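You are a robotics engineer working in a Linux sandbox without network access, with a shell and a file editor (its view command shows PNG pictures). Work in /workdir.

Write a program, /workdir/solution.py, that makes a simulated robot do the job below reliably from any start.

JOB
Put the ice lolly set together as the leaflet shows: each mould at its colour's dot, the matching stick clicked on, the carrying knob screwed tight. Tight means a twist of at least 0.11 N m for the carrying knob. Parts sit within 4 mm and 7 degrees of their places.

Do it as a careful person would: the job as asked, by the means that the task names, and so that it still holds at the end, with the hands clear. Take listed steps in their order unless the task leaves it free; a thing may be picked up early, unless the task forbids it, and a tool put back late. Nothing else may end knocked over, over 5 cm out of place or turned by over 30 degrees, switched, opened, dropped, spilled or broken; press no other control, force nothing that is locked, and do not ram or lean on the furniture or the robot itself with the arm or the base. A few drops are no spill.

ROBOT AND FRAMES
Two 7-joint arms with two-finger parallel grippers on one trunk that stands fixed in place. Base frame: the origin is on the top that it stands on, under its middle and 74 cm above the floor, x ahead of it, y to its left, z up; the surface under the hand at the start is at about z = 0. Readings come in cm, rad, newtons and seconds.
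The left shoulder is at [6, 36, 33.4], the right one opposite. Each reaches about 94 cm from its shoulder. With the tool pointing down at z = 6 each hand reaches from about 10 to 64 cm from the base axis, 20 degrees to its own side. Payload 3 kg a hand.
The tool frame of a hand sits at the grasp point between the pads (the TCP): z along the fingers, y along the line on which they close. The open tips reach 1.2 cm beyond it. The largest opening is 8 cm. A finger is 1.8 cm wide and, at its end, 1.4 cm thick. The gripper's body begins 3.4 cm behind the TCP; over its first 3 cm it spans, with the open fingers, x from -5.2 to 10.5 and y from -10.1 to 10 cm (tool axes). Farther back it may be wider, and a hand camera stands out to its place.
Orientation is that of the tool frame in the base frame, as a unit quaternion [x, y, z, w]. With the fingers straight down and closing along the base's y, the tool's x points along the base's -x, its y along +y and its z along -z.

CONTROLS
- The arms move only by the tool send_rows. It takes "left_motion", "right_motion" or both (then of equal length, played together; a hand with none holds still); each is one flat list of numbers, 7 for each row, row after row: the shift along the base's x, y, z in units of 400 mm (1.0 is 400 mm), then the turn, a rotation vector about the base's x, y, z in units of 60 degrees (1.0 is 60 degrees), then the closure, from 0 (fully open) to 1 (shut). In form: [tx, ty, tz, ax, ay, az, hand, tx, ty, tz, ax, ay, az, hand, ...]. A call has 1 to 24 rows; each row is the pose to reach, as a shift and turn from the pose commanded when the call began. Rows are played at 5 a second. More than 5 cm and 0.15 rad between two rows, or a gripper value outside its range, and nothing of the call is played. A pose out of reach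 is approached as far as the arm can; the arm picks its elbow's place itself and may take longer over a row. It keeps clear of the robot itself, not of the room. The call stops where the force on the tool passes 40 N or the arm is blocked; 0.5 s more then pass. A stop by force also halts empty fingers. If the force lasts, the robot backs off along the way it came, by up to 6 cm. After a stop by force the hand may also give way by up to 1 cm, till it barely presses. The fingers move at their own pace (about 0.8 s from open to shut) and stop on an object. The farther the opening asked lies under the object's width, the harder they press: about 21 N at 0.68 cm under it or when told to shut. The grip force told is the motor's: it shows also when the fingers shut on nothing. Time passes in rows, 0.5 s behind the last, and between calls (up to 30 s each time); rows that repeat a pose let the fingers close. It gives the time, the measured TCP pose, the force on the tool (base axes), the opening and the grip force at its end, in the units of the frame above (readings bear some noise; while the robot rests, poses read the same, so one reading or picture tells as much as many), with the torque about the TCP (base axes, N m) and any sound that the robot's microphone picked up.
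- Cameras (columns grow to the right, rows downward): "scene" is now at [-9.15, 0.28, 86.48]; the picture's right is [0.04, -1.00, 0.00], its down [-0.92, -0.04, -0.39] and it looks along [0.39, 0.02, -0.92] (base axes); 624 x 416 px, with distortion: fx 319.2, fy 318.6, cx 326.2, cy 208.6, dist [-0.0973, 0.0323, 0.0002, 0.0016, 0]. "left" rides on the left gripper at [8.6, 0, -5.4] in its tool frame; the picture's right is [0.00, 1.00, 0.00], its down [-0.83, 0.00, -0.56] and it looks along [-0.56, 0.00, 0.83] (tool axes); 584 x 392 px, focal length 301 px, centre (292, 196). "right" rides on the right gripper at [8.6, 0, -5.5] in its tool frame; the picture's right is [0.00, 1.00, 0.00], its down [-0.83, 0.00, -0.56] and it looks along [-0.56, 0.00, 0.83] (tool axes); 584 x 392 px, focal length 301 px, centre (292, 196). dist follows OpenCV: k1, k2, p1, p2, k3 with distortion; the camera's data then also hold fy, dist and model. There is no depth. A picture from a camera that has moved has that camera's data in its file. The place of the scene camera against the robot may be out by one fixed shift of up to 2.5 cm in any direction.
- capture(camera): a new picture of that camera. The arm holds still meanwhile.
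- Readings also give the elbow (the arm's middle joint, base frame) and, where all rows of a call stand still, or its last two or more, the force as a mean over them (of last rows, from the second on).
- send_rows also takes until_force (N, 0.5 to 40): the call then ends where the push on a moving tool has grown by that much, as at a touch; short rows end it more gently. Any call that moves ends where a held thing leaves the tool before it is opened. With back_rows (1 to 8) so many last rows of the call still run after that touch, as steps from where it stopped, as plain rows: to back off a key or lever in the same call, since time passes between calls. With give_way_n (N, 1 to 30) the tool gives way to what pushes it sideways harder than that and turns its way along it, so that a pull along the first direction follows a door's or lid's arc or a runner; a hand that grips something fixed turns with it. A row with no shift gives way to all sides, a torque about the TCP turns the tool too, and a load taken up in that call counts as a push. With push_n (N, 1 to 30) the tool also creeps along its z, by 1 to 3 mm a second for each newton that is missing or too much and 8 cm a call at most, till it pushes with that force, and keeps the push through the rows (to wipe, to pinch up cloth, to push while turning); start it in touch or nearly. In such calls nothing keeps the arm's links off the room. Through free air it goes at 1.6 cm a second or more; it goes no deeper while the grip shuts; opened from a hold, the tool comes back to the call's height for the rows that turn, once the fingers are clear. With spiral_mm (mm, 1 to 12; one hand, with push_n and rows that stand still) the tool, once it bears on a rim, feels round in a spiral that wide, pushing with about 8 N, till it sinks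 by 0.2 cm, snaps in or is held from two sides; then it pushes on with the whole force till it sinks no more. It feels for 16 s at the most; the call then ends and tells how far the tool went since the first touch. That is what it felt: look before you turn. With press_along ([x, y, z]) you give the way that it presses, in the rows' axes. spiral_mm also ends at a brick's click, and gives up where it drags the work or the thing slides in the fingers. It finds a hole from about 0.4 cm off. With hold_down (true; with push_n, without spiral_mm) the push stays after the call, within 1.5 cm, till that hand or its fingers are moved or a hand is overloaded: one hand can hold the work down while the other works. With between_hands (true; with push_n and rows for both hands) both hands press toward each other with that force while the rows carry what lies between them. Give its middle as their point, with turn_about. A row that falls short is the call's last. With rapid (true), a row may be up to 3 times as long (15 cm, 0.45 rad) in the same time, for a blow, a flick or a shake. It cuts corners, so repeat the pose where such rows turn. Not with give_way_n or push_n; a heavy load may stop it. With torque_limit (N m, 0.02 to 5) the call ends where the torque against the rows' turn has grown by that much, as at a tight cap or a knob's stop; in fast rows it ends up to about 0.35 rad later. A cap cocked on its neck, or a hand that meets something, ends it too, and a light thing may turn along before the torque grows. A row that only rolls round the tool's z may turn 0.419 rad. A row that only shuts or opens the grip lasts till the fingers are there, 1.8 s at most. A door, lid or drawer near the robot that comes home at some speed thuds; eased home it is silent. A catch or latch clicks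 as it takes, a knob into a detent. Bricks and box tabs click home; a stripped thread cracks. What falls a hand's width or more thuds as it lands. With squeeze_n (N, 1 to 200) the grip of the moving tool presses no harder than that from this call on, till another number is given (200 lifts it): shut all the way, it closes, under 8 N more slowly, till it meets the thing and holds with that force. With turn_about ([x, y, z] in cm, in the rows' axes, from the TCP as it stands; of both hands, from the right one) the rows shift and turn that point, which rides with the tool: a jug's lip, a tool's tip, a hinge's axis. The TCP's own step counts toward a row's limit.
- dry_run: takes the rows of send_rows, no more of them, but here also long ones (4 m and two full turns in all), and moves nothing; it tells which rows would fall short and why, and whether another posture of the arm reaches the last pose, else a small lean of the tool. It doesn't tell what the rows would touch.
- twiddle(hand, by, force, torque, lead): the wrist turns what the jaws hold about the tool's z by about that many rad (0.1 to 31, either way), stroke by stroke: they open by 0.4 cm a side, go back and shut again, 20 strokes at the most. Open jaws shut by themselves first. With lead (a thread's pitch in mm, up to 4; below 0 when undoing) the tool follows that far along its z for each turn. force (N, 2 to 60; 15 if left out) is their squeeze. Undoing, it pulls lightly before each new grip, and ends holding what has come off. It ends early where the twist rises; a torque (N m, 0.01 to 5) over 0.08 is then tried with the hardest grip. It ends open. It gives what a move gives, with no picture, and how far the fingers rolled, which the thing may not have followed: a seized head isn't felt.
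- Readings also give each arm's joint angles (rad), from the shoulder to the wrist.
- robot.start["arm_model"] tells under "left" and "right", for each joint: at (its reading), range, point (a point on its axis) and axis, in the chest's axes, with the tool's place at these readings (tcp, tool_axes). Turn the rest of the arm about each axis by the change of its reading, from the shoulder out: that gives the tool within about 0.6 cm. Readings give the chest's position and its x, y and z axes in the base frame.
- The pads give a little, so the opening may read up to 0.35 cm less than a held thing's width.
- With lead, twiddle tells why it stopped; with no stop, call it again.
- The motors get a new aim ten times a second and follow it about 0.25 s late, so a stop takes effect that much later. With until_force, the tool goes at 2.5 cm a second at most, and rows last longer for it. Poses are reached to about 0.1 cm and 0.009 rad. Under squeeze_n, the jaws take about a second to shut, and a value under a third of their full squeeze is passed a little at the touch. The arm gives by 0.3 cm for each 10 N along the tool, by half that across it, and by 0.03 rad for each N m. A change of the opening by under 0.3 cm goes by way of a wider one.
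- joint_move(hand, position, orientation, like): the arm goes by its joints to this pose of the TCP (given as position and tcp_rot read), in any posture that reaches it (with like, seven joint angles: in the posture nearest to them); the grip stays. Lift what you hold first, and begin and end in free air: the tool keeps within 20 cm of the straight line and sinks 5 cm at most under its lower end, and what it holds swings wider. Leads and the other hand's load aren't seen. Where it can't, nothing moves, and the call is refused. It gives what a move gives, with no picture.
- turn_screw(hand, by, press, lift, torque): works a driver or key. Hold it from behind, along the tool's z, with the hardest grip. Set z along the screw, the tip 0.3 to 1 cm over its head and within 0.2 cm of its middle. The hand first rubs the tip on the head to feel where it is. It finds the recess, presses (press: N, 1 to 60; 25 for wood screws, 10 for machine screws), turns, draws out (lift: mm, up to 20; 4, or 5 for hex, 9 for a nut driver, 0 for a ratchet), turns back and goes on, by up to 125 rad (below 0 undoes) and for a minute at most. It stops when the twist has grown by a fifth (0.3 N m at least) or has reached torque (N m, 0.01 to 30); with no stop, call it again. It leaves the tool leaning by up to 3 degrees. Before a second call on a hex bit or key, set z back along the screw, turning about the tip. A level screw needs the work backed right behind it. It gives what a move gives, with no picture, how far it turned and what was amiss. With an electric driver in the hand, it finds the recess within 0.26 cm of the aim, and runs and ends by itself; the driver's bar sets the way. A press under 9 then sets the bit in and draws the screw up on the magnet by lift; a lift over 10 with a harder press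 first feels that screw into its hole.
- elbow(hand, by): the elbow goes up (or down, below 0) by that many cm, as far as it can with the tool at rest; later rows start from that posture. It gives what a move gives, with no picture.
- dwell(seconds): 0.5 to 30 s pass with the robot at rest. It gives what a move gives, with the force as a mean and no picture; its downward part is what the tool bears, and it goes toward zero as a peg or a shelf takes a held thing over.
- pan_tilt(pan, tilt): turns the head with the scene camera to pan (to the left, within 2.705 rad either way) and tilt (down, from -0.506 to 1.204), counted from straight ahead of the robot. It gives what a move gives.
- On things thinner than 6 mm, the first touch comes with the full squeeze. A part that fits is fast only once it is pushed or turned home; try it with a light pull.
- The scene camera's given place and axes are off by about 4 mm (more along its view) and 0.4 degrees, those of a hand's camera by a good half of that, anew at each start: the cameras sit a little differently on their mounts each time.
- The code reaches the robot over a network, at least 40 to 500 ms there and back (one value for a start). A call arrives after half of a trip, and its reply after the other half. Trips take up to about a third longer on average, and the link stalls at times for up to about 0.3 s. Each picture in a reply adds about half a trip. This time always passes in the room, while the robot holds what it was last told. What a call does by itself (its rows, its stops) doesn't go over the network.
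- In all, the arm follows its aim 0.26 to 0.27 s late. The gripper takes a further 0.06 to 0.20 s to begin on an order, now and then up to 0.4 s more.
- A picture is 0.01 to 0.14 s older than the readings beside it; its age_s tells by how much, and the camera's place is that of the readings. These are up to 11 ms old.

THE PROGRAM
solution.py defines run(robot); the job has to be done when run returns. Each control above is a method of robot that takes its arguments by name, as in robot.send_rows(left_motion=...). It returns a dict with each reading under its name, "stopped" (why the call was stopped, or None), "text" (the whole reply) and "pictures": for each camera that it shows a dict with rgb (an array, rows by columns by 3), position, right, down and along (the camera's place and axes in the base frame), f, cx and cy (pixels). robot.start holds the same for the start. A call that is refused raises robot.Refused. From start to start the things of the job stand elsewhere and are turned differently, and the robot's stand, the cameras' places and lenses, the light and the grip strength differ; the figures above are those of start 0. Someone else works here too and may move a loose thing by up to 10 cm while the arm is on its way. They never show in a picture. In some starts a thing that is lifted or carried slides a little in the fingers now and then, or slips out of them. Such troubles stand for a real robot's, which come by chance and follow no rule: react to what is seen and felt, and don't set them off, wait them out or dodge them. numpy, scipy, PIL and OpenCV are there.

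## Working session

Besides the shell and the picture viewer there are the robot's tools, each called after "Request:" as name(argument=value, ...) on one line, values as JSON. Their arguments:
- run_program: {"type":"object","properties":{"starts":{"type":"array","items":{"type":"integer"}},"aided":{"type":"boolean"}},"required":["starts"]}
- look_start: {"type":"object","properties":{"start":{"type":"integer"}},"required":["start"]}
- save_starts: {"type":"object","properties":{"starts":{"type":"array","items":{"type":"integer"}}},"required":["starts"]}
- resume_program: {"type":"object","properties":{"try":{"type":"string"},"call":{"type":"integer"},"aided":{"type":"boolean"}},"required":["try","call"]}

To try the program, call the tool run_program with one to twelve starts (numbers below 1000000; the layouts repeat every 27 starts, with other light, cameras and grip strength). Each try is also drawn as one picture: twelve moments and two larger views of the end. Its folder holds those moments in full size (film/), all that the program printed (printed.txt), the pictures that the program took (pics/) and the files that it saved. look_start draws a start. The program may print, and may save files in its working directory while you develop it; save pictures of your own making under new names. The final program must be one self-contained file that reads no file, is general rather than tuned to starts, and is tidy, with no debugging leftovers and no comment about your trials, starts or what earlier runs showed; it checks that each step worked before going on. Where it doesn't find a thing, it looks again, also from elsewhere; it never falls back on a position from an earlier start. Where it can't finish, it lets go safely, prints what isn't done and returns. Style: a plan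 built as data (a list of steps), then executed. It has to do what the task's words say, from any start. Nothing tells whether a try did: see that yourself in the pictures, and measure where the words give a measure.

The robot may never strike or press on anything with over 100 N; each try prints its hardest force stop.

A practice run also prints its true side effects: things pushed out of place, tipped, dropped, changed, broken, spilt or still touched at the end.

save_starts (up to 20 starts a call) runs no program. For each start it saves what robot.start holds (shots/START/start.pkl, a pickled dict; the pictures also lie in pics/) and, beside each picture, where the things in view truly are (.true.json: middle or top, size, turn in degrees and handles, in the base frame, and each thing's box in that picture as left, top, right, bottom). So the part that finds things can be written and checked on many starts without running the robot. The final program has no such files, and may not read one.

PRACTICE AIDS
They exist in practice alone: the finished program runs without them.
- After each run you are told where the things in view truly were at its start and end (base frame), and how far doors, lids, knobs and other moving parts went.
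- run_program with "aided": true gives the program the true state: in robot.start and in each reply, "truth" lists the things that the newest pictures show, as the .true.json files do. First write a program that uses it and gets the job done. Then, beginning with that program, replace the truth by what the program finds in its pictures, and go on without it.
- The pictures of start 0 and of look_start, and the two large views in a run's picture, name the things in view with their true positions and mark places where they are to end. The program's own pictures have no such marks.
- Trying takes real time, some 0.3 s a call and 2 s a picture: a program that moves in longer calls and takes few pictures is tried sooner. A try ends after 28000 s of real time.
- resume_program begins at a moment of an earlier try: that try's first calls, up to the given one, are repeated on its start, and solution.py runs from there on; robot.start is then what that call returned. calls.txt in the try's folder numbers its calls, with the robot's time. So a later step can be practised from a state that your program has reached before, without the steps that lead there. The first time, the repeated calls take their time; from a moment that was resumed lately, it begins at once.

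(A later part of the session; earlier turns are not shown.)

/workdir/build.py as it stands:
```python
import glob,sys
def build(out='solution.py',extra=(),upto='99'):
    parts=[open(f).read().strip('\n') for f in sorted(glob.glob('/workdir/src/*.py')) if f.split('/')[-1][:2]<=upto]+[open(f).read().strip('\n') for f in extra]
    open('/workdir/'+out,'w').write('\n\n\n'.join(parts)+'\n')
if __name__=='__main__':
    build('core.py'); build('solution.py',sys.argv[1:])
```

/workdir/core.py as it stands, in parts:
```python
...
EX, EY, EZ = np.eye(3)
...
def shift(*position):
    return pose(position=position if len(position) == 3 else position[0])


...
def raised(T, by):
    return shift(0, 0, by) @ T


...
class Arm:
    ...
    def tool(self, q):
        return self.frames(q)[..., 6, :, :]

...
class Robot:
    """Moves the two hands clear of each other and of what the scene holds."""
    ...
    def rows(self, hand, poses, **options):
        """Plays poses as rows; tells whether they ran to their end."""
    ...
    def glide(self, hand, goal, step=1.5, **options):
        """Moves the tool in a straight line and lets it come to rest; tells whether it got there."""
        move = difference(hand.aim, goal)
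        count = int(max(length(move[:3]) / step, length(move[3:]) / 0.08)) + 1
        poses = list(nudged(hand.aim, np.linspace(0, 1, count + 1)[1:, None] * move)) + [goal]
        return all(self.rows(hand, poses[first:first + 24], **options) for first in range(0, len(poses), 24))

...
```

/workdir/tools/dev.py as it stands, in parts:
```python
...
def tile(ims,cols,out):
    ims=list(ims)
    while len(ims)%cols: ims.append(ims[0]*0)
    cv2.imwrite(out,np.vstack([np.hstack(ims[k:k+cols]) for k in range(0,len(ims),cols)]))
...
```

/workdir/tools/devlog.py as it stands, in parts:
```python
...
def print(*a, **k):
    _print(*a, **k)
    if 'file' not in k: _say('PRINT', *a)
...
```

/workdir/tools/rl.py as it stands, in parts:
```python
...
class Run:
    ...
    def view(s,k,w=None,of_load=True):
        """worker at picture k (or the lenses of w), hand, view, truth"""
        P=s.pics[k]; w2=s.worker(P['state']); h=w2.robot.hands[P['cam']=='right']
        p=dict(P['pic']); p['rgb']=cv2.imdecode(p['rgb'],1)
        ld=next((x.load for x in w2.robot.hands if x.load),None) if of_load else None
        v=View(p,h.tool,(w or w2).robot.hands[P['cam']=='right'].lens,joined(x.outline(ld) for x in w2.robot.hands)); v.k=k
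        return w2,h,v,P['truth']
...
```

```bash
cd /workdir; cat > tools/ev.sh <<'EOF'
#!/bin/bash
# ev.sh RUN [from to]: events only, or all lines of calls from..to
f=/workdir/runs/$1/dev.txt
if [ -z "$2" ]; then grep -v '^\[[0-9]* [0-9]*s\]    \|\]   pic' $f | cut -c1-${W:-190}
else awk -v a=$2 -v b=$3 '{n=substr($1,2)+0; if(n>=a&&n<=b) print}' $f | sed "s/{'until_force': /uf/; s/send_rows/rows/; s/joint_move/jm/; s/stopped in row/row/; s/ hand)//" | cut -c1-${W:-190}; fi
EOF
chmod +x tools/ev.sh; tools/ev.sh 013_start15; echo; tools/ev.sh 013_start0 55 70
```

```text
[35 88s] survey redm:0.87 oram:0.84 yelm:0.88 grem:0.88 blum:0.86 purm:0.88 reds:0.83 oras:0.66 yels:0.48 gres:0.87 blus:0.87 purs:0.80 knok:0.79 (27.5s)
[35 88s] pick orange mould left z3.6 w2.5 p0 s0.0 k0 q[-0.08 -0.13  0.08  2.86  0.03  0.41 -1.79] (3.2s)
[39 101s] refit orange mould 0.99 moved [-0.01  0.05 -0.04  0.   -0.    0.  ] ERR [0.08 0.06 0.  ] tilt 0/0 yaw -1 (0.1s)
[46 114s] inspect orange mould 0.87 held [-0.12 -0.02  3.66] z[ 0.01  0.01 -1.  ] ERR [ 0.01 -0.12 -0.05] tilt 0/0 yaw -1 (0.4s)
[49 120s] inspect orange mould 0.71 held [-0.12 -0.03  3.66] z[ 0.01  0.01 -1.  ] ERR [-0.06  0.11 -0.09] tilt 0/1 yaw -1 (0.2s)
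[49 120s] find_seat [27.16  2.74  4.5 ] ERR [0.09 0.01 0.  ] tilt 0/0 yaw 0 (0.2s)
[56 135s] sits_right orange mould True off [0.33 0.02 0.12] ERR [ 0.1  -0.08  0.12] tilt 1/0 yaw 1 (0.1s)
[56 135s] pick blue mould right z3.6 w2.5 p0 s0.0 k0 q[ 1.22  1.06 -0.02  0.92  0.02  1.16 -3.33] (2.0s)
[61 152s] refit blue mould 1.00 moved [-0.03  0.06 -0.1   0.    0.    0.  ] ERR [-0.03  0.03  0.02] tilt 0/0 yaw -1 (0.1s)
[68 166s] inspect blue mould 0.82 held [-0.04 -0.02  3.65] z[ 0.01  0.01 -1.  ] ERR [ 0.04 -0.03  0.06] tilt 0/1 yaw -1 (0.2s)
[71 173s] inspect blue mould 0.83 held [-0.07 -0.03  3.67] z[ 0.01  0.01 -1.  ] ERR [-0.03  0.    0.03] tilt 0/1 yaw 0 (0.1s)
[71 173s] find_seat [22.29 -1.98  4.5 ] ERR [ 0.07 -0.06  0.  ] tilt 0/0 yaw 0 (0.1s)
[78 188s] sits_right blue mould False off [0.79 0.06 0.61] ERR [ 0.47 -0.52  0.61] tilt 4/0 yaw -0 (0.1s)
[78 188s] PRINT Trying to blue: the blue mould is not where it was.
[107 263s] survey redm:0.87 oram:1.00 yelm:0.86 grem:0.88 blum:0.93 purm:0.88 reds:0.83 oras:0.64 yels:0.54 gres:0.82 blus:0.86 purs:0.82 knok:0.79 (24.7s)
[107 263s] pick blue mould right z3.6 w4.5 p0 s0.0 k0 q[ 0.97 -0.08  0.16  2.81 -0.05  0.4   0.43] (0.9s)
[110 268s] refit blue mould 0.97 moved [-0.06  0.04 -0.14  0.    0.03  0.  ] ERR [ 0.08  0.1  -0.13] tilt 0/0 yaw 0 (0.2s)
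[117 283s] inspect blue mould 0.92 held [0.03 0.03 3.49] z[ 0.01 -0.   -1.  ] ERR [0.04 0.14 0.01] tilt 1/0 yaw -0 (0.3s)
[119 286s] inspect blue mould 0.92 held [0.03 0.03 3.5 ] z[ 0.01 -0.   -1.  ] ERR [0.12 0.12 0.  ] tilt 0/0 yaw -1 (0.2s)
[119 286s] find_seat [22.3  -2.01  4.5 ] ERR [-0.02  0.02  0.  ] tilt 0/0 yaw 0 (0.1s)
[126 301s] sits_right blue mould True off [-0.03 -0.06 -0.  ] ERR [ 0.04 -0.03 -0.  ] tilt 0/0 yaw -0 (0.1s)
[126 301s] pick orange stick left z3.3 w1.2 p0 s0.0 k0 q[ 1.23  1.06 -0.06  0.89  0.09  1.2  -0.47] (6.9s)
[133 324s] refit orange stick 0.99 moved [ 0.08  0.05 -0.15  0.04 -0.03  0.  ] ERR [-0.01  0.02 -0.14] tilt 2/0 yaw 1 (0.1s)
[140 338s] inspect orange stick 0.92 held [0.04 0.01 3.23] z[ 0.01 -0.   -1.  ] ERR [ 0.07  0.04 -0.03] tilt 2/0 yaw -1 (0.1s)
[143 344s] inspect orange stick 0.78 held [0.03 0.01 3.22] z[ 0.01 -0.   -1.  ] ERR [-0.03  0.03  0.01] tilt 0/1 yaw 0 (0.1s)
[143 344s] find_seat [27.35  2.65  7.6 ] ERR [0.05 0.05 0.  ] tilt 0/0 yaw 0 (0.2s)
[146 352s] PRINT Trying to stick: it did not go into its seat.
[148 355s] inspect orange stick 0.54 held [ 0.06 -0.    3.52] z[ 0.01 -0.   -1.  ] ERR [-0.11 -0.   -0.32] tilt 0/2 yaw -0 (1.2s)
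[150 360s] inspect orange stick 0.56 held [ 0.06 -0.    3.52] z[ 0.01 -0.   -1.  ] ERR [-0.12  0.13 -0.25] tilt 0/2 yaw 0 (0.0s)
[150 360s] PRINT Trying to stick: the rack is not where it was.
[179 437s] survey redm:0.85 oram:1.00 yelm:0.82 grem:0.57 blum:1.00 purm:0.85 reds:0.79 oras:0.00 yels:0.52 gres:0.88 blus:0.81 purs:0.76 knok:0.76 (22.5s)
[183 446s] inspect orange stick 0.59 held [-0.02 -0.01  3.49] z[ 0.01 -0.   -1.  ] ERR [-0.05 -0.01 -0.28] tilt 0/2 yaw 0 (0.9s)
[185 452s] inspect orange stick 0.57 held [-0.02 -0.01  3.49] z[ 0.01 -0.   -1.  ] ERR [-0.09  0.01 -0.33] tilt 0/2 yaw 0 (0.0s)
[185 452s] PRINT Trying to stick: the rack is not where it was.
[185 452s] PRINT Not done: stick; knob.

[55 110s]    rows left [29.25  6.99 12.67] o 2.51 F [0.0, -0.2, 0.6] Tz -0.03 uf2.5} row 6 (left: FORCE   
[56 112s]    rows left [29.37  7.71 13.19] o 2.51 F [-0.1, -0.1, -0.1] Tz -0.02 uf3.0}    
[57 113s]    rows left [29.43  7.68 12.62] o 2.51 F [0.3, -0.1, 0.9] Tz 0.04 uf2.5} row 6 (left: FORCE   
[58 114s]    rows left [29.65  7.2  13.22] o 2.51 F [0.4, -1.0, -1.2] Tz 0.0 uf3.0}    
[59 116s]    rows left [29.67  7.33 12.66] o 2.51 F [-0.7, 0.9, 1.5] Tz 0.03 uf2.5} row 6 (left: FORCE   
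[60 118s]    rows left [29.03  7.45 13.2 ] o 2.51 F [0.1, -0.3, -0.1] Tz 0.0 uf3.0}    
[61 119s]    rows left [28.91  7.43 12.66] o 2.51 F [0.2, 0.7, 0.8] Tz -0.02 uf2.5} row 5 (left: FORCE   
[62 120s]    rows left [29.41  6.93 13.11] o 2.51 F [-0.3, 0.2, -0.2] Tz 0.03 uf3.0}    
[63 122s]    rows left [29.53  7.03 12.67] o 2.51 F [0.2, 0.1, 0.6] Tz 0.02 uf2.5} row 6 (left: FORCE   
[64 124s]    rows left [28.96  7.88 13.26] o 2.51 F [0.9, 0.7, -0.2] Tz 0.01 uf3.0}    
[65 125s]    rows left [29.06  7.8  12.67] o 2.51 F [0.8, 0.5, 0.9] Tz 0.01 uf2.5} row 5 (left: FORCE   
[66 126s]    rows left [28.75  7.21 13.08] o 2.51 F [0.4, 0.2, 0.3] Tz 0.0 uf3.0}    
[67 128s]    rows left [28.91  7.12 12.65] o 2.51 F [1.4, -0.3, 1.2] Tz 0.0 uf2.5} row 5 (left: FORCE   
[68 130s]    rows left [29.62  7.54 13.2 ] o 2.5 F [0.2, -0.1, -1.2] Tz 0.02 uf3.0}    
[69 131s]    rows left [29.82  7.59 12.67] o 2.5 F [0.4, 1.0, 0.6] Tz -0.05 uf2.5} row 6 (left: FORCE   
[70 133s]    rows left [29.76  7.74 16.2 ] o 2.5 F [0.0, 0.4, -0.3] Tz 0.02     
[70 133s] PRINT Trying to orange: it did not go into its seat.
[70 133s] PRINT Trying to orange: there is no bare spot within reach.
[70 133s] PRINT Trying to orange: there is no bare spot within reach.
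[70 133s] PRINT Not done: orange; blue; stick; knob.
```

```bash
cd /workdir; tools/ev.sh 013_start15 71 78; tools/ev.sh 013_start15 143 147; echo; tools/ev.sh 013_start0 36 55; echo;  tools/ev.sh 013_start24 | grep -v survey; echo; tools/ev.sh 013_start6 | tail -22
```

```text
[71 173s]   pic 18 right
[71 173s] inspect blue mould 0.83 held [-0.07 -0.03  3.67] z[ 0.01  0.01 -1.  ] ERR [-0.03  0.    0.03] tilt 0/1 yaw 0 (0.1s)
[71 173s] find_seat [22.29 -1.98  4.5 ] ERR [ 0.07 -0.06  0.  ] tilt 0/0 yaw 0 (0.1s)
[72 175s]    rows right [22.3  -2.06 16.12] o 2.46 F [-0.7, -0.1, -0.1] Tz 0.0     
[73 177s]    rows right [22.28 -2.05 13.23] o 2.46 F [-0.5, -0.2, 0.2] Tz -0.01 uf3.0}    
[74 180s]    rows right [22.39 -1.98 12.15] o 2.46 F [-0.3, 0.3, -0.1] Tz 0.01 uf2.5}    
[75 184s]    rows right [22.33 -1.96  8.19] o 2.46 F [-0.8, -0.1, 1.8] Tz -0.02 uf5} row 16 (right: FORCE   
[76 186s]    rows right [22.41 -1.96  8.18] o 3.89 F [-0.7, -0.1, 0.4] Tz -0.02     
[77 188s]    rows right [22.27 -1.87 13.13] o 3.89 F [-0.3, 0.2, -0.6] Tz 0.0     
[78 188s]   pic 19 right
[78 188s] sits_right blue mould False off [0.79 0.06 0.61] ERR [ 0.47 -0.52  0.61] tilt 4/0 yaw -0 (0.1s)
[78 188s] PRINT Trying to blue: the blue mould is not where it was.
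[143 344s]   pic 38 left
[143 344s] inspect orange stick 0.78 held [0.03 0.01 3.22] z[ 0.01 -0.   -1.  ] ERR [-0.03  0.03  0.01] tilt 0/1 yaw 0 (0.1s)
[143 344s] find_seat [27.35  2.65  7.6 ] ERR [0.05 0.05 0.  ] tilt 0/0 yaw 0 (0.2s)
[144 346s]    rows left [27.45  2.63 18.81] o 1.15 F [-0.4, 0.1, -1.2] Tz 0.0     
[145 350s]    rows left [27.37  2.67 13.46] o 1.15 F [-0.6, -0.3, -0.3] Tz 0.02 uf3.0} row 13 (left: FORCE   
[146 352s]    rows left [27.4   2.62 18.9 ] o 1.15 F [-0.2, 0.3, -0.1] Tz 0.01     
[146 352s] PRINT Trying to stick: it did not go into its seat.
[147 355s]    jm left [ 19.97 -21.    15.  ] o 1.15 F [0.2, 0.1, -0.7] Tz 0.01     

[36 75s]   pic 11 right
[36 75s] survey redm:0.86 oram:0.85 yelm:0.87 grem:0.89 blum:0.82 purm:0.87 reds:0.87 oras:0.85 yels:0.73 gres:0.88 blus:0.86 purs:0.85 knok:0.75 (26.1s)
[36 75s] pick orange mould left z3.6 w2.5 p0 s0.0 k0 q[-0.22 -0.15  0.05  2.88  0.02  0.41 -1.68] (3.1s)
[37 80s]    rows left [43.21 36.02 64.39] o 3.89 F [-0.6, 0.1, 0.0] Tz -0.01     
[38 83s]    jm right [ 43.24 -36.04  64.41] o 8.01 F [-0.8, 0.0, -0.7] Tz 0.01     
[39 87s]    jm left [40.74 41.97 13.27] o 3.89 F [0.3, 0.0, 0.3] Tz -0.02     
[40 87s]   pic 12 left
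[40 87s] refit orange mould 1.00 moved [-0.01  0.01 -0.09  0.   -0.   -0.  ] ERR [-0.05  0.08 -0.  ] tilt 0/0 yaw 0 (0.1s)
[41 89s]    rows left [40.63 41.97 13.03] o 3.89 F [-0.4, 0.4, 0.7] Tz 0.02     
[42 92s]    rows left [40.59 42.07  8.05] o 3.89 F [1.4, 0.8, -0.6] Tz -0.01 uf3.0}    
[43 93s]    rows left [40.59 42.07  8.05] o 2.51 F [-0.1, 0.4, -0.2] Tz -0.01     
[44 94s]    rows left [40.67 42.06  8.24] o 2.51 F [-0.3, -0.1, -0.2] Tz -0.03 uf10}    
[45 96s]    rows left [40.64 41.85 12.14] o 2.51 F [0.5, 0.3, -0.1] Tz 0.01 uf10}    
[46 98s]    rows left [40.57 42.06 16.23] o 2.51 F [-0.2, 0.1, 0.1] Tz 0.0 uf10}    
[47 98s]   pic 13 left
[47 98s] inspect orange mould 0.89 held [-0.2   0.02  3.58] z[ 0.01 -0.01 -1.  ] ERR [-0.   -0.04 -0.05] tilt 1/1 yaw 0 (0.3s)
[48 100s]    jm left [40.57 42.14 21.29] o 2.51 F [0.0, -0.6, -0.3] Tz 0.0     
[49 102s]    jm left [29.28  7.32 16.08] o 2.51 F [-0.8, 0.5, 0.5] Tz 0.01     
[50 102s]   pic 14 left
[50 102s] inspect orange mould 0.85 held [-0.2   0.01  3.57] z[ 0.01 -0.01 -1.  ] ERR [-0.09 -0.04  0.01] tilt 0/1 yaw -1 (0.2s)
[50 102s] find_seat [29.23  7.25  4.5 ] ERR [-0.02  0.08 -0.  ] tilt 0/0 yaw 0 (0.1s)
[51 104s]    rows left [29.31  7.42 16.08] o 2.51 F [-0.7, 0.0, -0.7] Tz -0.01     
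[52 106s]    rows left [29.33  7.43 13.12] o 2.51 F [-0.2, 0.2, -0.5] Tz -0.04 uf3.0}    
[53 107s]    rows left [29.26  7.5  12.62] o 2.51 F [-1.0, 0.0, -0.5] Tz 0.03 uf2.5} row 6 (left: FORCE   
[54 108s]    rows left [29.19  7.12 13.09] o 2.51 F [0.2, 0.0, -0.8] Tz -0.01 uf3.0}    
[55 110s]    rows left [29.25  6.99 12.67] o 2.51 F [0.0, -0.2, 0.6] Tz -0.03 uf2.5} row 6 (left: FORCE   

[36 80s] pick orange mould left z3.6 w4.5 p30 s0.0 k0 q[-0.58  0.02  0.16  2.66 -0.05  0.98  0.  ] (2.9s)
[41 91s] refit orange mould 0.92 moved [ 0.07 -0.14 -0.04 -0.02 -0.    0.  ] ERR [ 0.02  0.05 -0.06] tilt 0/0 yaw 0 (0.2s)
[48 104s] inspect orange mould 0.87 held [-1.72  0.    3.03] z[ 0.51  0.   -0.86] ERR [0.01 0.01 0.02] tilt 1/0 yaw 0 (0.3s)
[51 110s] inspect orange mould 0.76 held [-1.83  0.06  2.93] z[ 0.54 -0.02 -0.84] ERR [ 0.1  -0.18  0.01] tilt 2/1 yaw 1 (0.1s)
[51 110s] find_seat [33.54 -1.91  4.5 ] ERR [-0.    0.01  0.  ] tilt 0/0 yaw 0 (0.1s)
[60 127s] sits_right orange mould True off [0.   0.02 0.06] ERR [0.04 0.   0.06] tilt 1/1 yaw 0 (0.1s)
[60 127s] pick blue mould right z3.6 w2.5 p0 s0.0 k0 q[ 1.17  0.99  0.06  1.05 -0.06  1.1  -0.36] (1.1s)
[65 139s] refit blue mould 1.00 moved [ 0.04  0.02 -0.08  0.    0.    0.01] ERR [0.01 0.06 0.04] tilt 0/0 yaw 0 (0.1s)
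[72 151s] inspect blue mould 0.8 held [-0.05  0.01  3.67] z[ 0.01 -0.   -1.  ] ERR [-0.    0.11  0.05] tilt 0/0 yaw 0 (0.2s)
[75 158s] inspect blue mould 0.9 held [-0.08  0.03  3.66] z[ 0.01 -0.01 -1.  ] ERR [-0.11 -0.1   0.07] tilt 0/1 yaw 0 (0.1s)
[75 158s] find_seat [36.46 -8.14  4.5 ] ERR [0.02 0.04 0.  ] tilt 0/0 yaw 0 (0.1s)
[82 172s] sits_right blue mould False off [ 0.52 -0.02  0.66] ERR [0.45 0.16 0.66] tilt 1/0 yaw 0 (0.1s)
[82 172s] PRINT Trying to blue: the blue mould is not where it was.
[110 240s] pick blue mould left z3.6 w4.5 p0 s0.0 k0 q[ 0.87  0.28  0.09  2.28 -0.05  0.58 -0.13] (0.9s)
[115 250s] refit blue mould 0.92 moved [-0.03  0.03 -0.03 -0.   -0.   -0.  ] ERR [-0.06  0.08  0.09] tilt 0/0 yaw 0 (0.1s)
[122 263s] inspect blue mould 0.85 held [-0.08  0.05  3.79] z[-0. -0. -1.] ERR [ 0.02  0.06 -0.08] tilt 1/0 yaw -0 (0.3s)
[124 264s] inspect blue mould 0.85 held [-0.05  0.04  3.78] z[-0.01 -0.   -1.  ] ERR [ 0.02  0.07 -0.09] tilt 1/0 yaw -0 (0.1s)
[124 264s] find_seat [36.47 -8.06  4.5 ] ERR [ 0.02  0.11 -0.  ] tilt 0/0 yaw 0 (0.1s)
[131 278s] sits_right blue mould False off [0.07 0.35 0.37] ERR [-0.11  0.38  0.37] tilt 1/0 yaw -1 (0.1s)
[131 278s] PRINT Trying to blue: the blue mould is not where it was.
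[159 355s] pick blue mould left z3.6 w4.5 p0 s0.0 k0 q[ 1.08  0.29 -0.11  2.27  0.06  0.58 -3.34] (0.9s)
[164 368s] refit blue mould 0.96 moved [ 0.02 -0.08 -0.02  0.    0.    0.  ] ERR [ 0.02 -0.09  0.09] tilt 0/0 yaw -0 (0.1s)
[171 381s] inspect blue mould 0.87 held [-0.16  0.04  3.77] z[ 0.01 -0.   -1.  ] ERR [-0.08  0.02 -0.07] tilt 1/0 yaw -0 (0.2s)
[173 383s] inspect blue mould 0.87 held [-0.15  0.04  3.77] z[ 0. -0. -1.] ERR [-0.07  0.12 -0.07] tilt 0/1 yaw 0 (0.1s)
[173 383s] find_seat [36.48 -8.16  4.5 ] ERR [ 0.03  0.01 -0.  ] tilt 0/0 yaw 0 (0.1s)
[180 396s] sits_right blue mould False off [ 0.03 -0.42  0.38] ERR [ 0.18 -0.33  0.38] tilt 1/0 yaw -0 (0.1s)
[180 396s] PRINT Trying to blue: the blue mould is not where it was.
[180 396s] PRINT Not done: blue; stick; knob.

[35 70s] survey redm:0.85 oram:0.86 yelm:0.87 grem:0.86 blum:0.86 purm:0.80 reds:0.42 oras:0.70 yels:0.79 gres:0.81 blus:0.76 purs:0.81 knok:0.89 (24.0s)
[35 70s] pick orange mould left z3.6 w2.5 p0 s0.0 k0 q[-0.33  0.05  0.26  2.68 -0.01  0.41 -2.3 ] (3.7s)
[39 83s] refit orange mould 0.92 moved [-0.16 -0.07  0.25  0.    0.01  0.01] ERR [-0.09 -0.12 -0.08] tilt 0/0 yaw 0 (0.1s)
[46 94s] inspect orange mould 0.77 held [-0.02 -0.07  3.54] z[-0.    0.02 -1.  ] ERR [-0.01 -0.05  0.03] tilt 1/1 yaw 0 (0.3s)
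[49 100s] inspect orange mould 0.7 held [-0.04 -0.08  3.56] z[-0.01  0.02 -1.  ] ERR [ 0.07  0.02 -0.1 ] tilt 1/0 yaw 0 (0.2s)
[49 100s] find_seat [ 27.76 -13.62   4.5 ] ERR [-0.02 -0.07 -0.  ] tilt 0/0 yaw 1 (0.2s)
[56 113s] sits_right orange mould True off [0.14 0.06 0.07] ERR [-0.09 -0.05  0.07] tilt 0/0 yaw -1 (0.1s)
[56 113s] pick blue mould right z3.6 w2.5 p0 s0.0 k0 q[ 1.23  0.83 -0.07  1.36  0.06  0.95  0.85] (2.0s)
[62 125s] refit blue mould 1.00 moved [-0.04 -0.03  0.04 -0.    0.    0.01] ERR [-0.07 -0.04 -0.03] tilt 0/0 yaw -0 (0.1s)
[69 136s] inspect blue mould 0.92 held [-0.17 -0.03  3.66] z[ 0.01  0.01 -1.  ] ERR [ 0.12  0.05 -0.13] tilt 0/1 yaw -0 (0.2s)
[72 142s] inspect blue mould 0.86 held [-0.15 -0.04  3.64] z[ 0.02  0.02 -1.  ] ERR [-0.11 -0.02 -0.11] tilt 0/1 yaw 1 (0.1s)
[72 142s] find_seat [29.08 -6.9   4.5 ] ERR [ 0.06  0.06 -0.  ] tilt 0/0 yaw -0 (0.1s)
[81 157s] sits_right blue mould True off [ 0.1  -0.07  0.02] ERR [ 0.1  -0.02  0.02] tilt 0/0 yaw 1 (0.1s)
[81 157s] pick orange stick left z3.3 w1.2 p15 s0.0 k0 q[ 0.92  1.13  0.65  1.04 -0.59  0.9  -3.3 ] (7.3s)
[86 177s] refit orange stick 0.94 moved [ 0.04  0.03  0.03 -0.   -0.    0.01] ERR [-0.02  0.08 -0.01] tilt 0/0 yaw -0 (0.1s)
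[93 188s] inspect orange stick 0.79 held [-0.99  0.01  3.3 ] z[ 0.25  0.   -0.97] ERR [ 0.04  0.05 -0.1 ] tilt 0/0 yaw -0 (0.1s)
[95 190s] REFUSED joint_move it found no way there; nothing moved left [1.07 0.25 0.04 2.11 0.23 0.95 0.77] from [array([ 0.87,  0.89,  0.7 ,  1.08, -0.5 ,  1.09, -3.31]), array([ 0. , -0.6,
[95 190s] PRINT Trying to stick: no way for the left arm.
[95 190s] PRINT Trying to stick: there is no bare spot within reach.
[95 190s] PRINT Trying to stick: there is no bare spot within reach.
[95 190s] PRINT Not done: stick; knob.
```

```bash
cd /workdir; cat > /tmp/a.py <<'EOF'
from rl import *
for n in ('013_start0','013_start15'):
    R=Run(n)
    for k,lag,mv,cnt,q in R.L['lags'][4:34]:
        print(k,'lag',lag[:3].round(2),(lag[3:]*100).round(1),'move',mv[:3].round(1),cnt)
    print()
L=np.array([l[1] for n in ('013_start0','013_start15','013_start24','013_start6') for l in Run(n).L['lags']])
print(L.mean(0).round(3),L.std(0).round(3))
EOF
./py /tmp/a.py | head -64
cat > /tmp/b2.py <<'EOF'
from rl import *
R=Run('013_start15'); ims=[]
for k in (19,38,39,40):
    w,h,v,tr=R.view(k); ims.append(v.rgb[...,::-1].astype(np.uint8))
    print(k,[(n,t['centre'],t['tilt'],t['yaw']) for n,t in tr.items() if 'orange lolly' in n])
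tile(ims,2,'/tmp/o.png')
EOF
./py /tmp/b2.py
```

```text
41 lag [0.02 0.01 0.07] [ 0.3  0.  -0.7] move [0. 0. 0.] 2
42 lag [ 0.06 -0.09  0.05] [ 0.1  0.1 -0.4] move [ 0.   0.  -4.3] 8
43 lag [ 0.06 -0.09  0.05] [0.3 0.  0.2] move [0. 0. 0.] 1
44 lag [-0.02 -0.08  0.11] [0.3 0.  0.2] move [0. 0. 0.] 2
45 lag [ 0.01  0.13 -0.04] [ 0.2 -0.1 -0.1] move [0. 0. 3.] 6
46 lag [ 0.09 -0.07 -0.13] [ 0.2 -0.1 -0.1] move [0.  0.  3.3] 7
51 lag [-0.02 -0.02 -0.01] [ 0.4 -0.3  0.3] move [0. 0. 0.] 2
52 lag [-0.04 -0.03  0.05] [ 0.4 -0.3 -0. ] move [ 0.   0.  -2.4] 7
54 lag [ 0.   -0.06  0.08] [ 0.4 -0.3  0.3] move [-0.  -0.2  0.3] 3
56 lag [ 0.02  0.03 -0.02] [ 0.4 -0.3  0.3] move [0.1 0.3 0.3] 3
58 lag [-0.02  0.1  -0.05] [ 0.5 -0.5 -0. ] move [ 0.1 -0.2  0.3] 3
60 lag [-0.08  0.05 -0.03] [ 0.4 -0.3 -0. ] move [-0.3  0.1  0.3] 3
62 lag [0.12 0.04 0.06] [ 0.4 -0.3 -0. ] move [ 0.3 -0.3  0.3] 3
64 lag [ 0.09 -0.05 -0.09] [ 0.4 -0.3  0.3] move [-0.4  0.6  0.3] 4
66 lag [ 0.11 -0.05  0.09] [ 0.4 -0.3  0.3] move [-0.1 -0.3  0.2] 3
68 lag [ 0.1   0.1  -0.03] [ 0.4 -0.3 -0. ] move [0.5 0.3 0.3] 4
70 lag [ 0.01 -0.06 -0.13] [ 0.4 -0.3 -0. ] move [0.  0.  2.3] 4

40 lag [-0.03  0.04 -0.06] [ 0.5  0.1 -0.1] move [0. 0. 0.] 2
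41 lag [0.01 0.01 0.03] [ 0.5  0.1 -0.1] move [ 0.   0.  -4.3] 8
42 lag [ 0.01 -0.    0.02] [ 0.5  0.1 -0.1] move [0. 0. 0.] 1
43 lag [ 0.02 -0.02  0.03] [ 0.5  0.1 -0.1] move [0. 0. 0.] 2
44 lag [ 0.07  0.12 -0.04] [ 0.5  0.1 -0.1] move [0. 0. 3.] 6
45 lag [0.04 0.05 0.09] [ 0.5  0.1 -0.1] move [0.  0.  3.3] 7
50 lag [ 0.02  0.01 -0.  ] [ 0.1 -0.1  0. ] move [0. 0. 0.] 2
51 lag [ 0.09 -0.09  0.02] [ 0.1 -0.1  0. ] move [ 0.   0.  -2.4] 7
52 lag [0.06 0.01 0.09] [-0.4 -0.1  0. ] move [ 0.1 -0.1 -1. ] 9
54 lag [ 0.02 -0.04  0.  ] [-0.1 -0.   0. ] move [0. 0. 0.] 1
55 lag [ 0.07 -0.06 -0.01] [ 0.1 -0.1  0. ] move [-0.   0.   3.8] 5
57 lag [-0.01 -0.01  0.03] [ 0.2  0.3 -0.4] move [0. 0. 0.] 1
62 lag [-0.01 -0.04 -0.  ] [-0.3  0.  -0.3] move [0. 0. 0.] 2
63 lag [-0.09  0.07 -0.06] [-0.3  0.   0. ] move [-0.  -0.  -4.3] 8
64 lag [-0.09  0.07 -0.06] [-0.3  0.   0. ] move [0. 0. 0.] 1
65 lag [-0.1   0.08  0.07] [-0.3  0.   0. ] move [0. 0. 0.] 2
66 lag [-0.04 -0.01 -0.  ] [-0.3  0.   0. ] move [-0.  0.  3.] 6
67 lag [-0.   -0.07 -0.09] [-0.3  0.   0. ] move [-0.   0.   3.2] 6
72 lag [0.02 0.05 0.05] [-0.1 -0.1 -0.4] move [0. 0. 0.] 2
73 lag [0.04 0.04 0.04] [-0.1 -0.1 -0.4] move [ 0.   0.  -2.4] 7
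74 lag [-0.04  0.02  0.02] [-0.1 -0.1 -0.4] move [ 0.  0. -1.] 9
76 lag [-0.06 -0.    0.01] [-0.2  0.  -0.2] move [0. 0. 0.] 1
77 lag [ 0.08 -0.02  0.06] [-0.2  0.  -0.2] move [-0.   0.1  3.7] 5
108 lag [ 0.02 -0.01  0.05] [-0.2  0.1 -0.1] move [0. 0. 0.] 1
111 lag [ 0.04 -0.03 -0.01] [0.2 0.  0.3] move [0. 0. 0.] 2
112 lag [-0.07  0.01 -0.02] [0.2 0.  0.3] move [ 0.   0.  -4.3] 8
113 lag [-0.06  0.01 -0.02] [0.2 0.  0.3] move [0. 0. 0.] 1
114 lag [-0.03  0.    0.04] [0.2 0.  0.3] move [0. 0. 0.] 2
115 lag [-0.1  -0.17  0.08] [0.2 0.  0.3] move [-0.1 -0.   3. ] 6
116 lag [-0.01 -0.05 -0.03] [0.2 0.  0.3] move [-0.1 -0.   3.3] 7

[ 0.004 -0.007 -0.     0.001 -0.    -0.   ] [0.063 0.06  0.057 0.003 0.002 0.002]
19 [('orange lolly mould', [27.3, 2.6, 4.5], 0, 133.0), ('orange lolly stick', [33.9, -37.7, 5.9], 0, -94.0)]
38 [('orange lolly mould', [27.3, 2.6, 4.5], 0, 133.0), ('orange lolly stick', [27.3, 2.7, 15.6], 1, -47.0)]
39 [('orange lolly mould', [20.0, -21.1, 6.8], 2, -138.0), ('orange lolly stick', [20.0, -21.0, 11.8], 2, 0.0)]
40 [('orange lolly mould', [27.3, 2.6, 10.9], 2, 175.0), ('orange lolly stick', [27.4, 2.6, 15.9], 2, -47.0)]
```

View /tmp/o.png

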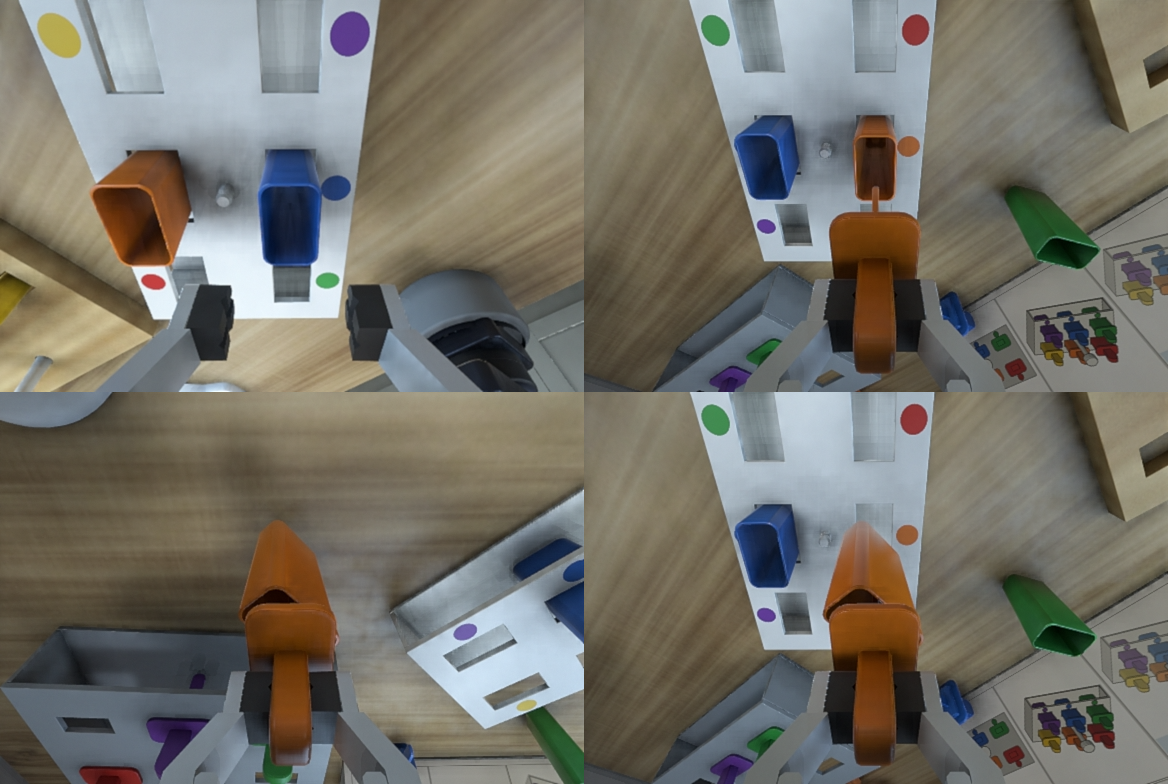

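```bash
cd /workdir; grep -l snap runs/00*/printed.txt; f=$(grep -l snap runs/00*/printed.txt | head -1); grep -n -B22 -A12 "snap" $f | cut -c1-230; cat > /tmp/a.py <<'EOF'
from rl import *
R=Run('010_start15')
for k in (18,19): print(k,[(n,t['centre'],t['tilt'],t['yaw']) for n,t in R.pics[k]['truth'].items() if 'orange lolly' in n])
EOF
./py /tmp/a.py
```

```text
runs/005_start13/printed.txt
30-right move [ 39.3 -21.7  20. ] -> [ 39.18 -21.91  20.31] rerr 0.003 F [0.6, -0.6, -0.5] open 1.18 None [] t 47.4
31-right jm [27.1 -1.9 18.5] err [ 0.    0.01 -0.04] q [ 1.02 -0.18 -0.01  2.71 -0.    0.61 -2.42] dq [-0.07  0.    0.07  0.    0.02 -0.   -0.01] maxmove 1.26 dt 2.5 None
32-right move [27.11 -1.86 13.6 ] -> [27.16 -1.87 13.74] rerr 0.002 F [0.3, -0.6, 0.2] open 1.18 None [] t 51.6
33-right move [27.11 -1.86 13.44] -> [27.07 -1.85 13.43] rerr 0.006 F [-0.3, 0.6, -0.1] open 1.18 None [] t 52.6
34-   >> None {'time': 52.6, "right joints allow a turn about the tool's z of": [4.363, -1.222]}
35-right move [27.11 -1.86 13.13] -> [27.08 -1.95 13.1 ] rerr 0.003 F [0.8, -0.7, 0.4] open 1.18 None [] t 53.6
36-   >> None {'time': 53.6, "right joints allow a turn about the tool's z of": [4.363, -1.222]}
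37-right move [27.11 -1.86 12.8 ] -> [27.1  -1.86 12.7 ] rerr 0.003 F [-0.3, 0.1, -0.4] open 1.18 None [] t 54.6
38-   >> None {'time': 54.6, "right joints allow a turn about the tool's z of": [4.363, -1.222]}
39-right move [27.11 -1.86 12.4 ] -> [27.09 -1.85 12.38] rerr 0.003 F [-0.1, 0.0, -0.6] open 1.18 None [] t 55.6
40-   >> None {'time': 55.6, "right joints allow a turn about the tool's z of": [4.363, -1.222]}
41-right move [27.11 -1.86 12.08] -> [26.99 -1.75 12.09] rerr 0.006 F [0.1, -1.0, -0.6] open 1.18 None [] t 56.6
42-   >> None {'time': 56.6, "right joints allow a turn about the tool's z of": [4.363, -1.222]}
43-right move [27.11 -1.86 11.79] -> [27.13 -1.85 11.82] rerr 0.006 F [-0.2, -0.1, -1.1] open 1.18 None [] t 57.5
44-   >> None {'time': 57.5, "right joints allow a turn about the tool's z of": [4.363, -1.222]}
45-right move [27.11 -1.86 11.52] -> [27.15 -2.   11.49] rerr 0.009 F [0.1, -0.1, -0.2] open 1.18 None [] t 58.5
46-   >> None {'time': 58.5, "right joints allow a turn about the tool's z of": [4.363, -1.222]}
47-right move [27.11 -1.86 11.19] -> [27.13 -1.79 11.36] rerr 0.009 F [1.4, -0.7, 5.0] open 1.18 None [] t 59.5
48-   >> None {'time': 59.5, "right joints allow a turn about the tool's z of": [4.363, -1.222]}
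49-right move [27.11 -1.86 11.06] -> [27.14 -1.89 10.9 ] rerr 0.008 F [-0.8, -0.4, 0.4] open 1.18 None [] t 60.5
50-   >> None {'time': 60.5, "right joints allow a turn about the tool's z of": [4.538, -1.222]}
51-right move [27.11 -1.86 10.6 ] -> [27.14 -1.75 10.83] rerr 0.007 F [-2.9, -0.6, 5.5] open 1.18 None [] t 61.5
52:   >> None {'time': 61.5, "right joints allow a turn about the tool's z of": [4.538, -1.222], 'heard': 'snap'}
53-right move [27.11 -1.86 10.53] -> [27.14 -1.8  10.78] rerr 0.005 F [-2.5, -0.7, 13.1] open 1.18 None [] t 62.4
54-   >> None {'time': 62.4, "right joints allow a turn about the tool's z of": [4.538, -1.222]}
55-right move [27.11 -1.86 10.48] -> [27.13 -1.82 10.76] rerr 0.003 F [-4.0, -1.2, 18.8] open 1.18 None [] t 63.4
56-   >> None {'time': 63.4, "right joints allow a turn about the tool's z of": [4.538, -1.222]}
57-right move [27.13 -1.82 11.76] -> [27.18 -1.97 11.04] rerr 0.007 F [-1.2, 0.4, -0.7] open 1.18 None [] t 64.4
58-   >> None {'time': 64.4, "right joints allow a turn about the tool's z of": [4.363, -1.222]}
59-cap 6 right pulled
60-right move [27.13 -1.82 10.76] -> [27.2  -1.8  10.78] rerr 0.006 F [-0.5, 0.0, 1.0] open 1.18 stopped in row 1 (right hand): the force on the tool changed by as much as was asked; the commanded pose now lies on the row's line, 
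61-right move [27.2  -1.8  10.78] -> [27.18 -1.8  10.69] rerr 0.000 F [-1.0, 0.1, -0.4] open 3.97 None [] t 67.0
62-right move [27.11 -1.86 22.  ] -> [27.05 -1.77 22.12] rerr 0.010 F [-0.5, -0.1, 0.3] open 3.97 None [] t 68.4
63-cap 7 right after
64-TRUTH yellow lolly mould [27.2, -1.9, 4.5] 17.0 0
18 [('orange lolly mould', [27.3, 2.6, 4.5], 0, 133.0), ('orange lolly stick', [27.1, 2.9, 15.8], 1, -46.0)]
19 [('orange lolly mould', [27.2, 2.7, 4.5], 0, 133.0), ('orange lolly stick', [27.2, 2.7, 7.8], 4, -46.0)]
```

```bash
cd /workdir; cat > tools/x_mini.py <<'EOF'
np.set_printoptions(precision=2, suppress=True, linewidth=200)
class Mini:
    def __init__(s, link, side):
        s.link = link; st = dict(link.start); st.setdefault('head pan, tilt', [0, 1]); s.R = Robot(link, None); s.h = s.R.hands[side == 'right']; s.n = side
        s.h.closure = 1.0 if link.start[side + '_gripper_force'] > 5 else 1 - s.h.opening / 8
        f = s.R.call
        def call(c, **k): s.r = f(c, **k); return s.r
        s.R.call = call
    def truth(s, *names):
        t = {t['name']: t for t in s.link.capture(camera=s.n).get('truth') or []}
        return [(t[n]['centre'], t[n]['yaw'], t[n]['tilt']) if n in t else None for n in names]
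    def say(s, tag, *names):
        r = s.r; print(tag, s.h.tool[:3, 3], 'F', r[s.n + '_wrist_force'], 'T', r[s.n + '_wrist_torque'], (r['stopped'] or '')[:18], r.get('heard') or '', *(s.truth(*names) if names else []))
    def move(s, x, y, z, step=1.0, **o): return s.R.glide(s.h, shift(x, y, z) @ s.h.aim, step=step, **o)
EOF
cat > /tmp/x.py <<'EOF'
def run(robot):
    m = Mini(robot, 'left'); N = ('orange lolly mould', 'orange lolly stick')
    m.move(-0.08, 0.03, -4.4); m.say('a', *N)
    for k in range(6): m.move(0, 0, -0.3); m.say(k, *N)
    m.move(0, 0, 1.0); m.say('up', *N)
    m.move(0, 0, 1.0); m.say('up', *N)
    m.move(0, 0, -2.0); m.say('down', *N)
    for k in range(8): m.move(0, 0, -0.3); m.say(k, *N)
EOF
./py build.py tools/x_mini.py /tmp/x.py; sed -n 142,147p runs/013_start15/calls.txt | cut -c1-150
```

```text
142 344.0 s joint_move
143 344.4 s capture
144 346.2 s send_rows
145 349.7 s send_rows
146 351.7 s send_rows
147 354.8 s joint_move
```

Request:
resume_program(try="013_start15", call=143, aided=true)

```text
start 15: the program ran to its end; ended at 377 s after 36 calls; force stops 0; side effects: il orange stick is still touched; picture: runs/014_start15/film.png
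truly, at the start (base frame, cm): lolly rack middle [24.6, 0.4, 3.2], turned -47.0 degrees; red lolly mould middle [32.8, 30.0, 4.5], turned -100.0 degrees; orange lolly mould middle [41.6, 36.3, 4.5], turned -100.0 degrees; yellow lolly mould middle [31.4, 22.4, 4.5], turned -100.0 degrees; green lolly mould middle [43.0, 7.1, 4.0], turned 26.0 degrees; blue lolly mould middle [34.3, 37.7, 4.5], turned -100.0 degrees; purple lolly mould middle [40.2, 28.7, 4.5], turned -100.0 degrees; red lolly stick middle [41.9, -38.2, 5.9], turned -94.0 degrees; orange lolly stick middle [33.9, -37.7, 5.9], turned -94.0 degrees; yellow lolly stick middle [42.3, -30.4, 5.9], turned -94.0 degrees; green lolly stick middle [34.8, -22.1, 5.9], turned -94.0 degrees; blue lolly stick middle [48.2, -7.9, 2.9], turned 5.0 degrees; purple lolly stick middle [34.3, -29.9, 5.9], turned -94.0 degrees; carrying knob middle [25.5, 31.4, 5.7], turned 80.0 degrees; lolly leaflet middle [61.5, 6.9, 13.3], turned -89.0 degrees; orange t-shirt middle [61.8, -40.3, 3.6]
truly, at the end (base frame, cm): lolly rack middle [24.7, 0.3, 3.2], turned -47.0 degrees; red lolly mould middle [32.8, 30.0, 4.5], turned -100.0 degrees; orange lolly mould middle [27.2, 2.6, 4.5], turned 133.0 degrees; green lolly mould middle [43.0, 7.1, 4.0], turned 26.0 degrees; blue lolly mould middle [22.2, -2.0, 4.5], turned 133.0 degrees; red lolly stick middle [41.9, -38.2, 5.9], turned -94.0 degrees; orange lolly stick middle [27.2, 2.6, 7.6], turned -47.0 degrees; yellow lolly stick middle [42.3, -30.4, 5.9], turned -94.0 degrees; green lolly stick middle [34.8, -22.1, 5.9], turned -94.0 degrees; blue lolly stick middle [48.2, -7.9, 2.9], turned 5.0 degrees; purple lolly stick middle [34.3, -29.9, 5.9], turned -94.0 degrees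; carrying knob middle [25.5, 31.4, 5.7], turned 80.0 degrees; mould block middle [32.8, 30.0, 1.1], turned -100.0 degrees; lolly leaflet middle [61.5, 6.9, 13.3], turned -89.0 degrees; drying stand middle [38.3, -30.1, 3.4], turned -94.0 degrees
truly, parts that move: second window sash turns from 0 (shut) to 80 (open) degrees: 0 at the start, 0 to 0 on the way, 0 at the end
a [27.22  2.6  14.47] F [-0.3, 0.0, -0.4] T [-0.04, 0.0, 0.02]   ([27.3, 2.6, 4.5], 134.0, 0) ([27.2, 2.6, 11.3], -47.0, 1)
0 [27.22  2.59 14.18] F [-0.8, -0.4, -1.2] T [-0.02, 0.0, 0.01]   ([27.3, 2.6, 4.5], 134.0, 0) ([27.2, 2.6, 11.0], -47.0, 1)
1 [27.26  2.61 13.96] F [-0.1, 0.7, 3.0] T [-0.01, -0.02, 0.04]   ([27.3, 2.6, 4.5], 134.0, 0) ([27.2, 2.7, 10.8], -47.0, 1)
2 [27.28  2.62 13.61] F [0.7, -0.7, 1.9] T [-0.01, -0.01, 0.0]   ([27.3, 2.6, 4.5], 134.0, 0) ([27.2, 2.7, 10.5], -47.0, 1)
3 [27.27  2.61 13.37] F [-0.1, 0.3, 3.7] T [-0.03, 0.01, -0.01]   ([27.3, 2.6, 4.5], 134.0, 0) ([27.2, 2.6, 10.2], -47.0, 1)
4 [27.32  2.52 13.04] F [-1.1, 0.6, 5.5] T [0.08, 0.05, 0.0]   ([27.3, 2.6, 4.5], 133.0, 0) ([27.3, 2.6, 9.9], -47.0, 1)
5 [27.31  2.56 12.83] F [0.0, -0.2, 5.3] T [0.03, 0.04, 0.0]   ([27.3, 2.6, 4.5], 133.0, 0) ([27.3, 2.6, 9.7], -47.0, 1)
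up [27.32  2.62 13.59] F [0.6, 0.1, 0.5] T [-0.02, 0.01, -0.03]   ([27.3, 2.7, 5.2], 133.0, 0) ([27.3, 2.7, 10.4], -47.0, 1)
up [27.2   2.52 14.66] F [0.7, 0.0, -0.1] T [-0.03, 0.04, 0.01]   ([27.2, 2.6, 6.3], 133.0, 0) ([27.2, 2.6, 11.5], -47.0, 1)
down [27.22  2.65 12.83] F [1.2, 0.5, 3.6] T [-0.05, 0.05, -0.02]   ([27.2, 2.6, 4.5], 133.0, 0) ([27.2, 2.6, 9.7], -47.0, 1)
0 [27.21  2.53 12.66] F [0.6, 0.2, 5.9] T [0.01, -0.02, -0.01]   ([27.2, 2.6, 4.5], 133.0, 0) ([27.2, 2.6, 9.5], -47.0, 2)
1 [27.19  2.6  12.37] F [0.2, -0.3, 6.5] T [-0.01, -0.04, 0.06]   ([27.2, 2.6, 4.5], 133.0, 0) ([27.1, 2.6, 9.2], -47.0, 2)
2 [27.17  2.6  12.07] F [-0.1, -0.5, 5.0] T [-0.05, -0.05, 0.01]   ([27.1, 2.6, 4.5], 133.0, 0) ([27.1, 2.6, 8.9], -47.0, 2)
3 [27.2   2.58 11.73] F [-0.4, 0.0, 4.7] T [0.04, 0.01, 0.04]   ([27.2, 2.6, 4.5], 133.0, 0) ([27.2, 2.6, 8.6], -47.0, 2)
4 [27.22  2.61 11.45] F [0.0, -0.9, 5.8] T [-0.02, -0.01, 0.03]   ([27.2, 2.6, 4.5], 133.0, 0) ([27.2, 2.6, 8.3], -47.0, 2)
5 [27.23  2.64 11.12] F [-0.5, -1.6, 6.6] T [-0.02, 0.05, 0.01]   ([27.2, 2.6, 4.5], 133.0, 0) ([27.2, 2.7, 8.0], -47.0, 2)
6 [27.28  2.6  10.86] F [-0.2, -0.4, 5.4] T [0.02, 0.03, -0.03]  snap ([27.2, 2.6, 4.5], 133.0, 0) ([27.2, 2.6, 7.7], -47.0, 2)
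7 [27.23  2.6  10.78] F [0.0, 0.7, 13.1] T [0.13, 0.06, 0.01]   ([27.2, 2.6, 4.5], 133.0, 0) ([27.2, 2.6, 7.6], -47.0, 2)
```

```bash
cd /workdir; cat > /tmp/x.py <<'EOF'
def run(robot):
    m = Mini(robot, 'left'); N = ('orange lolly mould', 'lolly rack'); h = m.h
    m.move(0, 0, 0); m.say('start', *N)
    u = np.array([np.cos(np.radians(73)), np.sin(np.radians(73)), 0]); v = np.cross(EZ, u)
    home = shift(np.array([29.30, 7.22, 13.1]) - h.aim[:3, 3]) @ h.aim
    def rel():
        (c, yaw, tilt), (r, ryaw, _) = m.truth(*N)
        d = np.array(c) - (np.array(r) + 3.4 * v); return f'u {d @ u:.2f} v {d @ v:.2f} z {c[2]} tilt {tilt} yaw {yaw} rack {r[:2]} {ryaw}'
    for a, b in ((0, 0), (0.15, 0), (-0.15, 0), (0, 0.15), (0, -0.15), (0.3, 0), (-0.3, 0), (0, 0.3), (0, -0.3), (0.45, 0.3), (-0.5, -0.2)):
        m.R.glide(h, shift(a * u + b * v) @ home); m.move(0, 0, -1.1, step=0.15, until_force=2.5)
        print(a, b, 'z', h.tool[2, 3], rel())
        if h.tool[2, 3] > 12.4:
            t = m.r['time']; m.R.rows(h, [h.aim] * 2, push_n=5, spiral_mm=7, press_along=[0, 0, -1])
            print('   spiral', round(m.r['time'] - t, 1), h.tool[2, 3], rel(), m.r['stopped'], [(k, x) for k, x in m.r.items() if not k.startswith(('left_', 'right_', 'chest', 'head', 'text', 'time', 'pict', 'truth', 'stopped', 'left joints'))])
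        m.R.glide(h, raised(h.aim, 13.1 - h.aim[2, 3]))
EOF
./py build.py tools/x_mini.py /tmp/x.py
```

```text
(no output)
```

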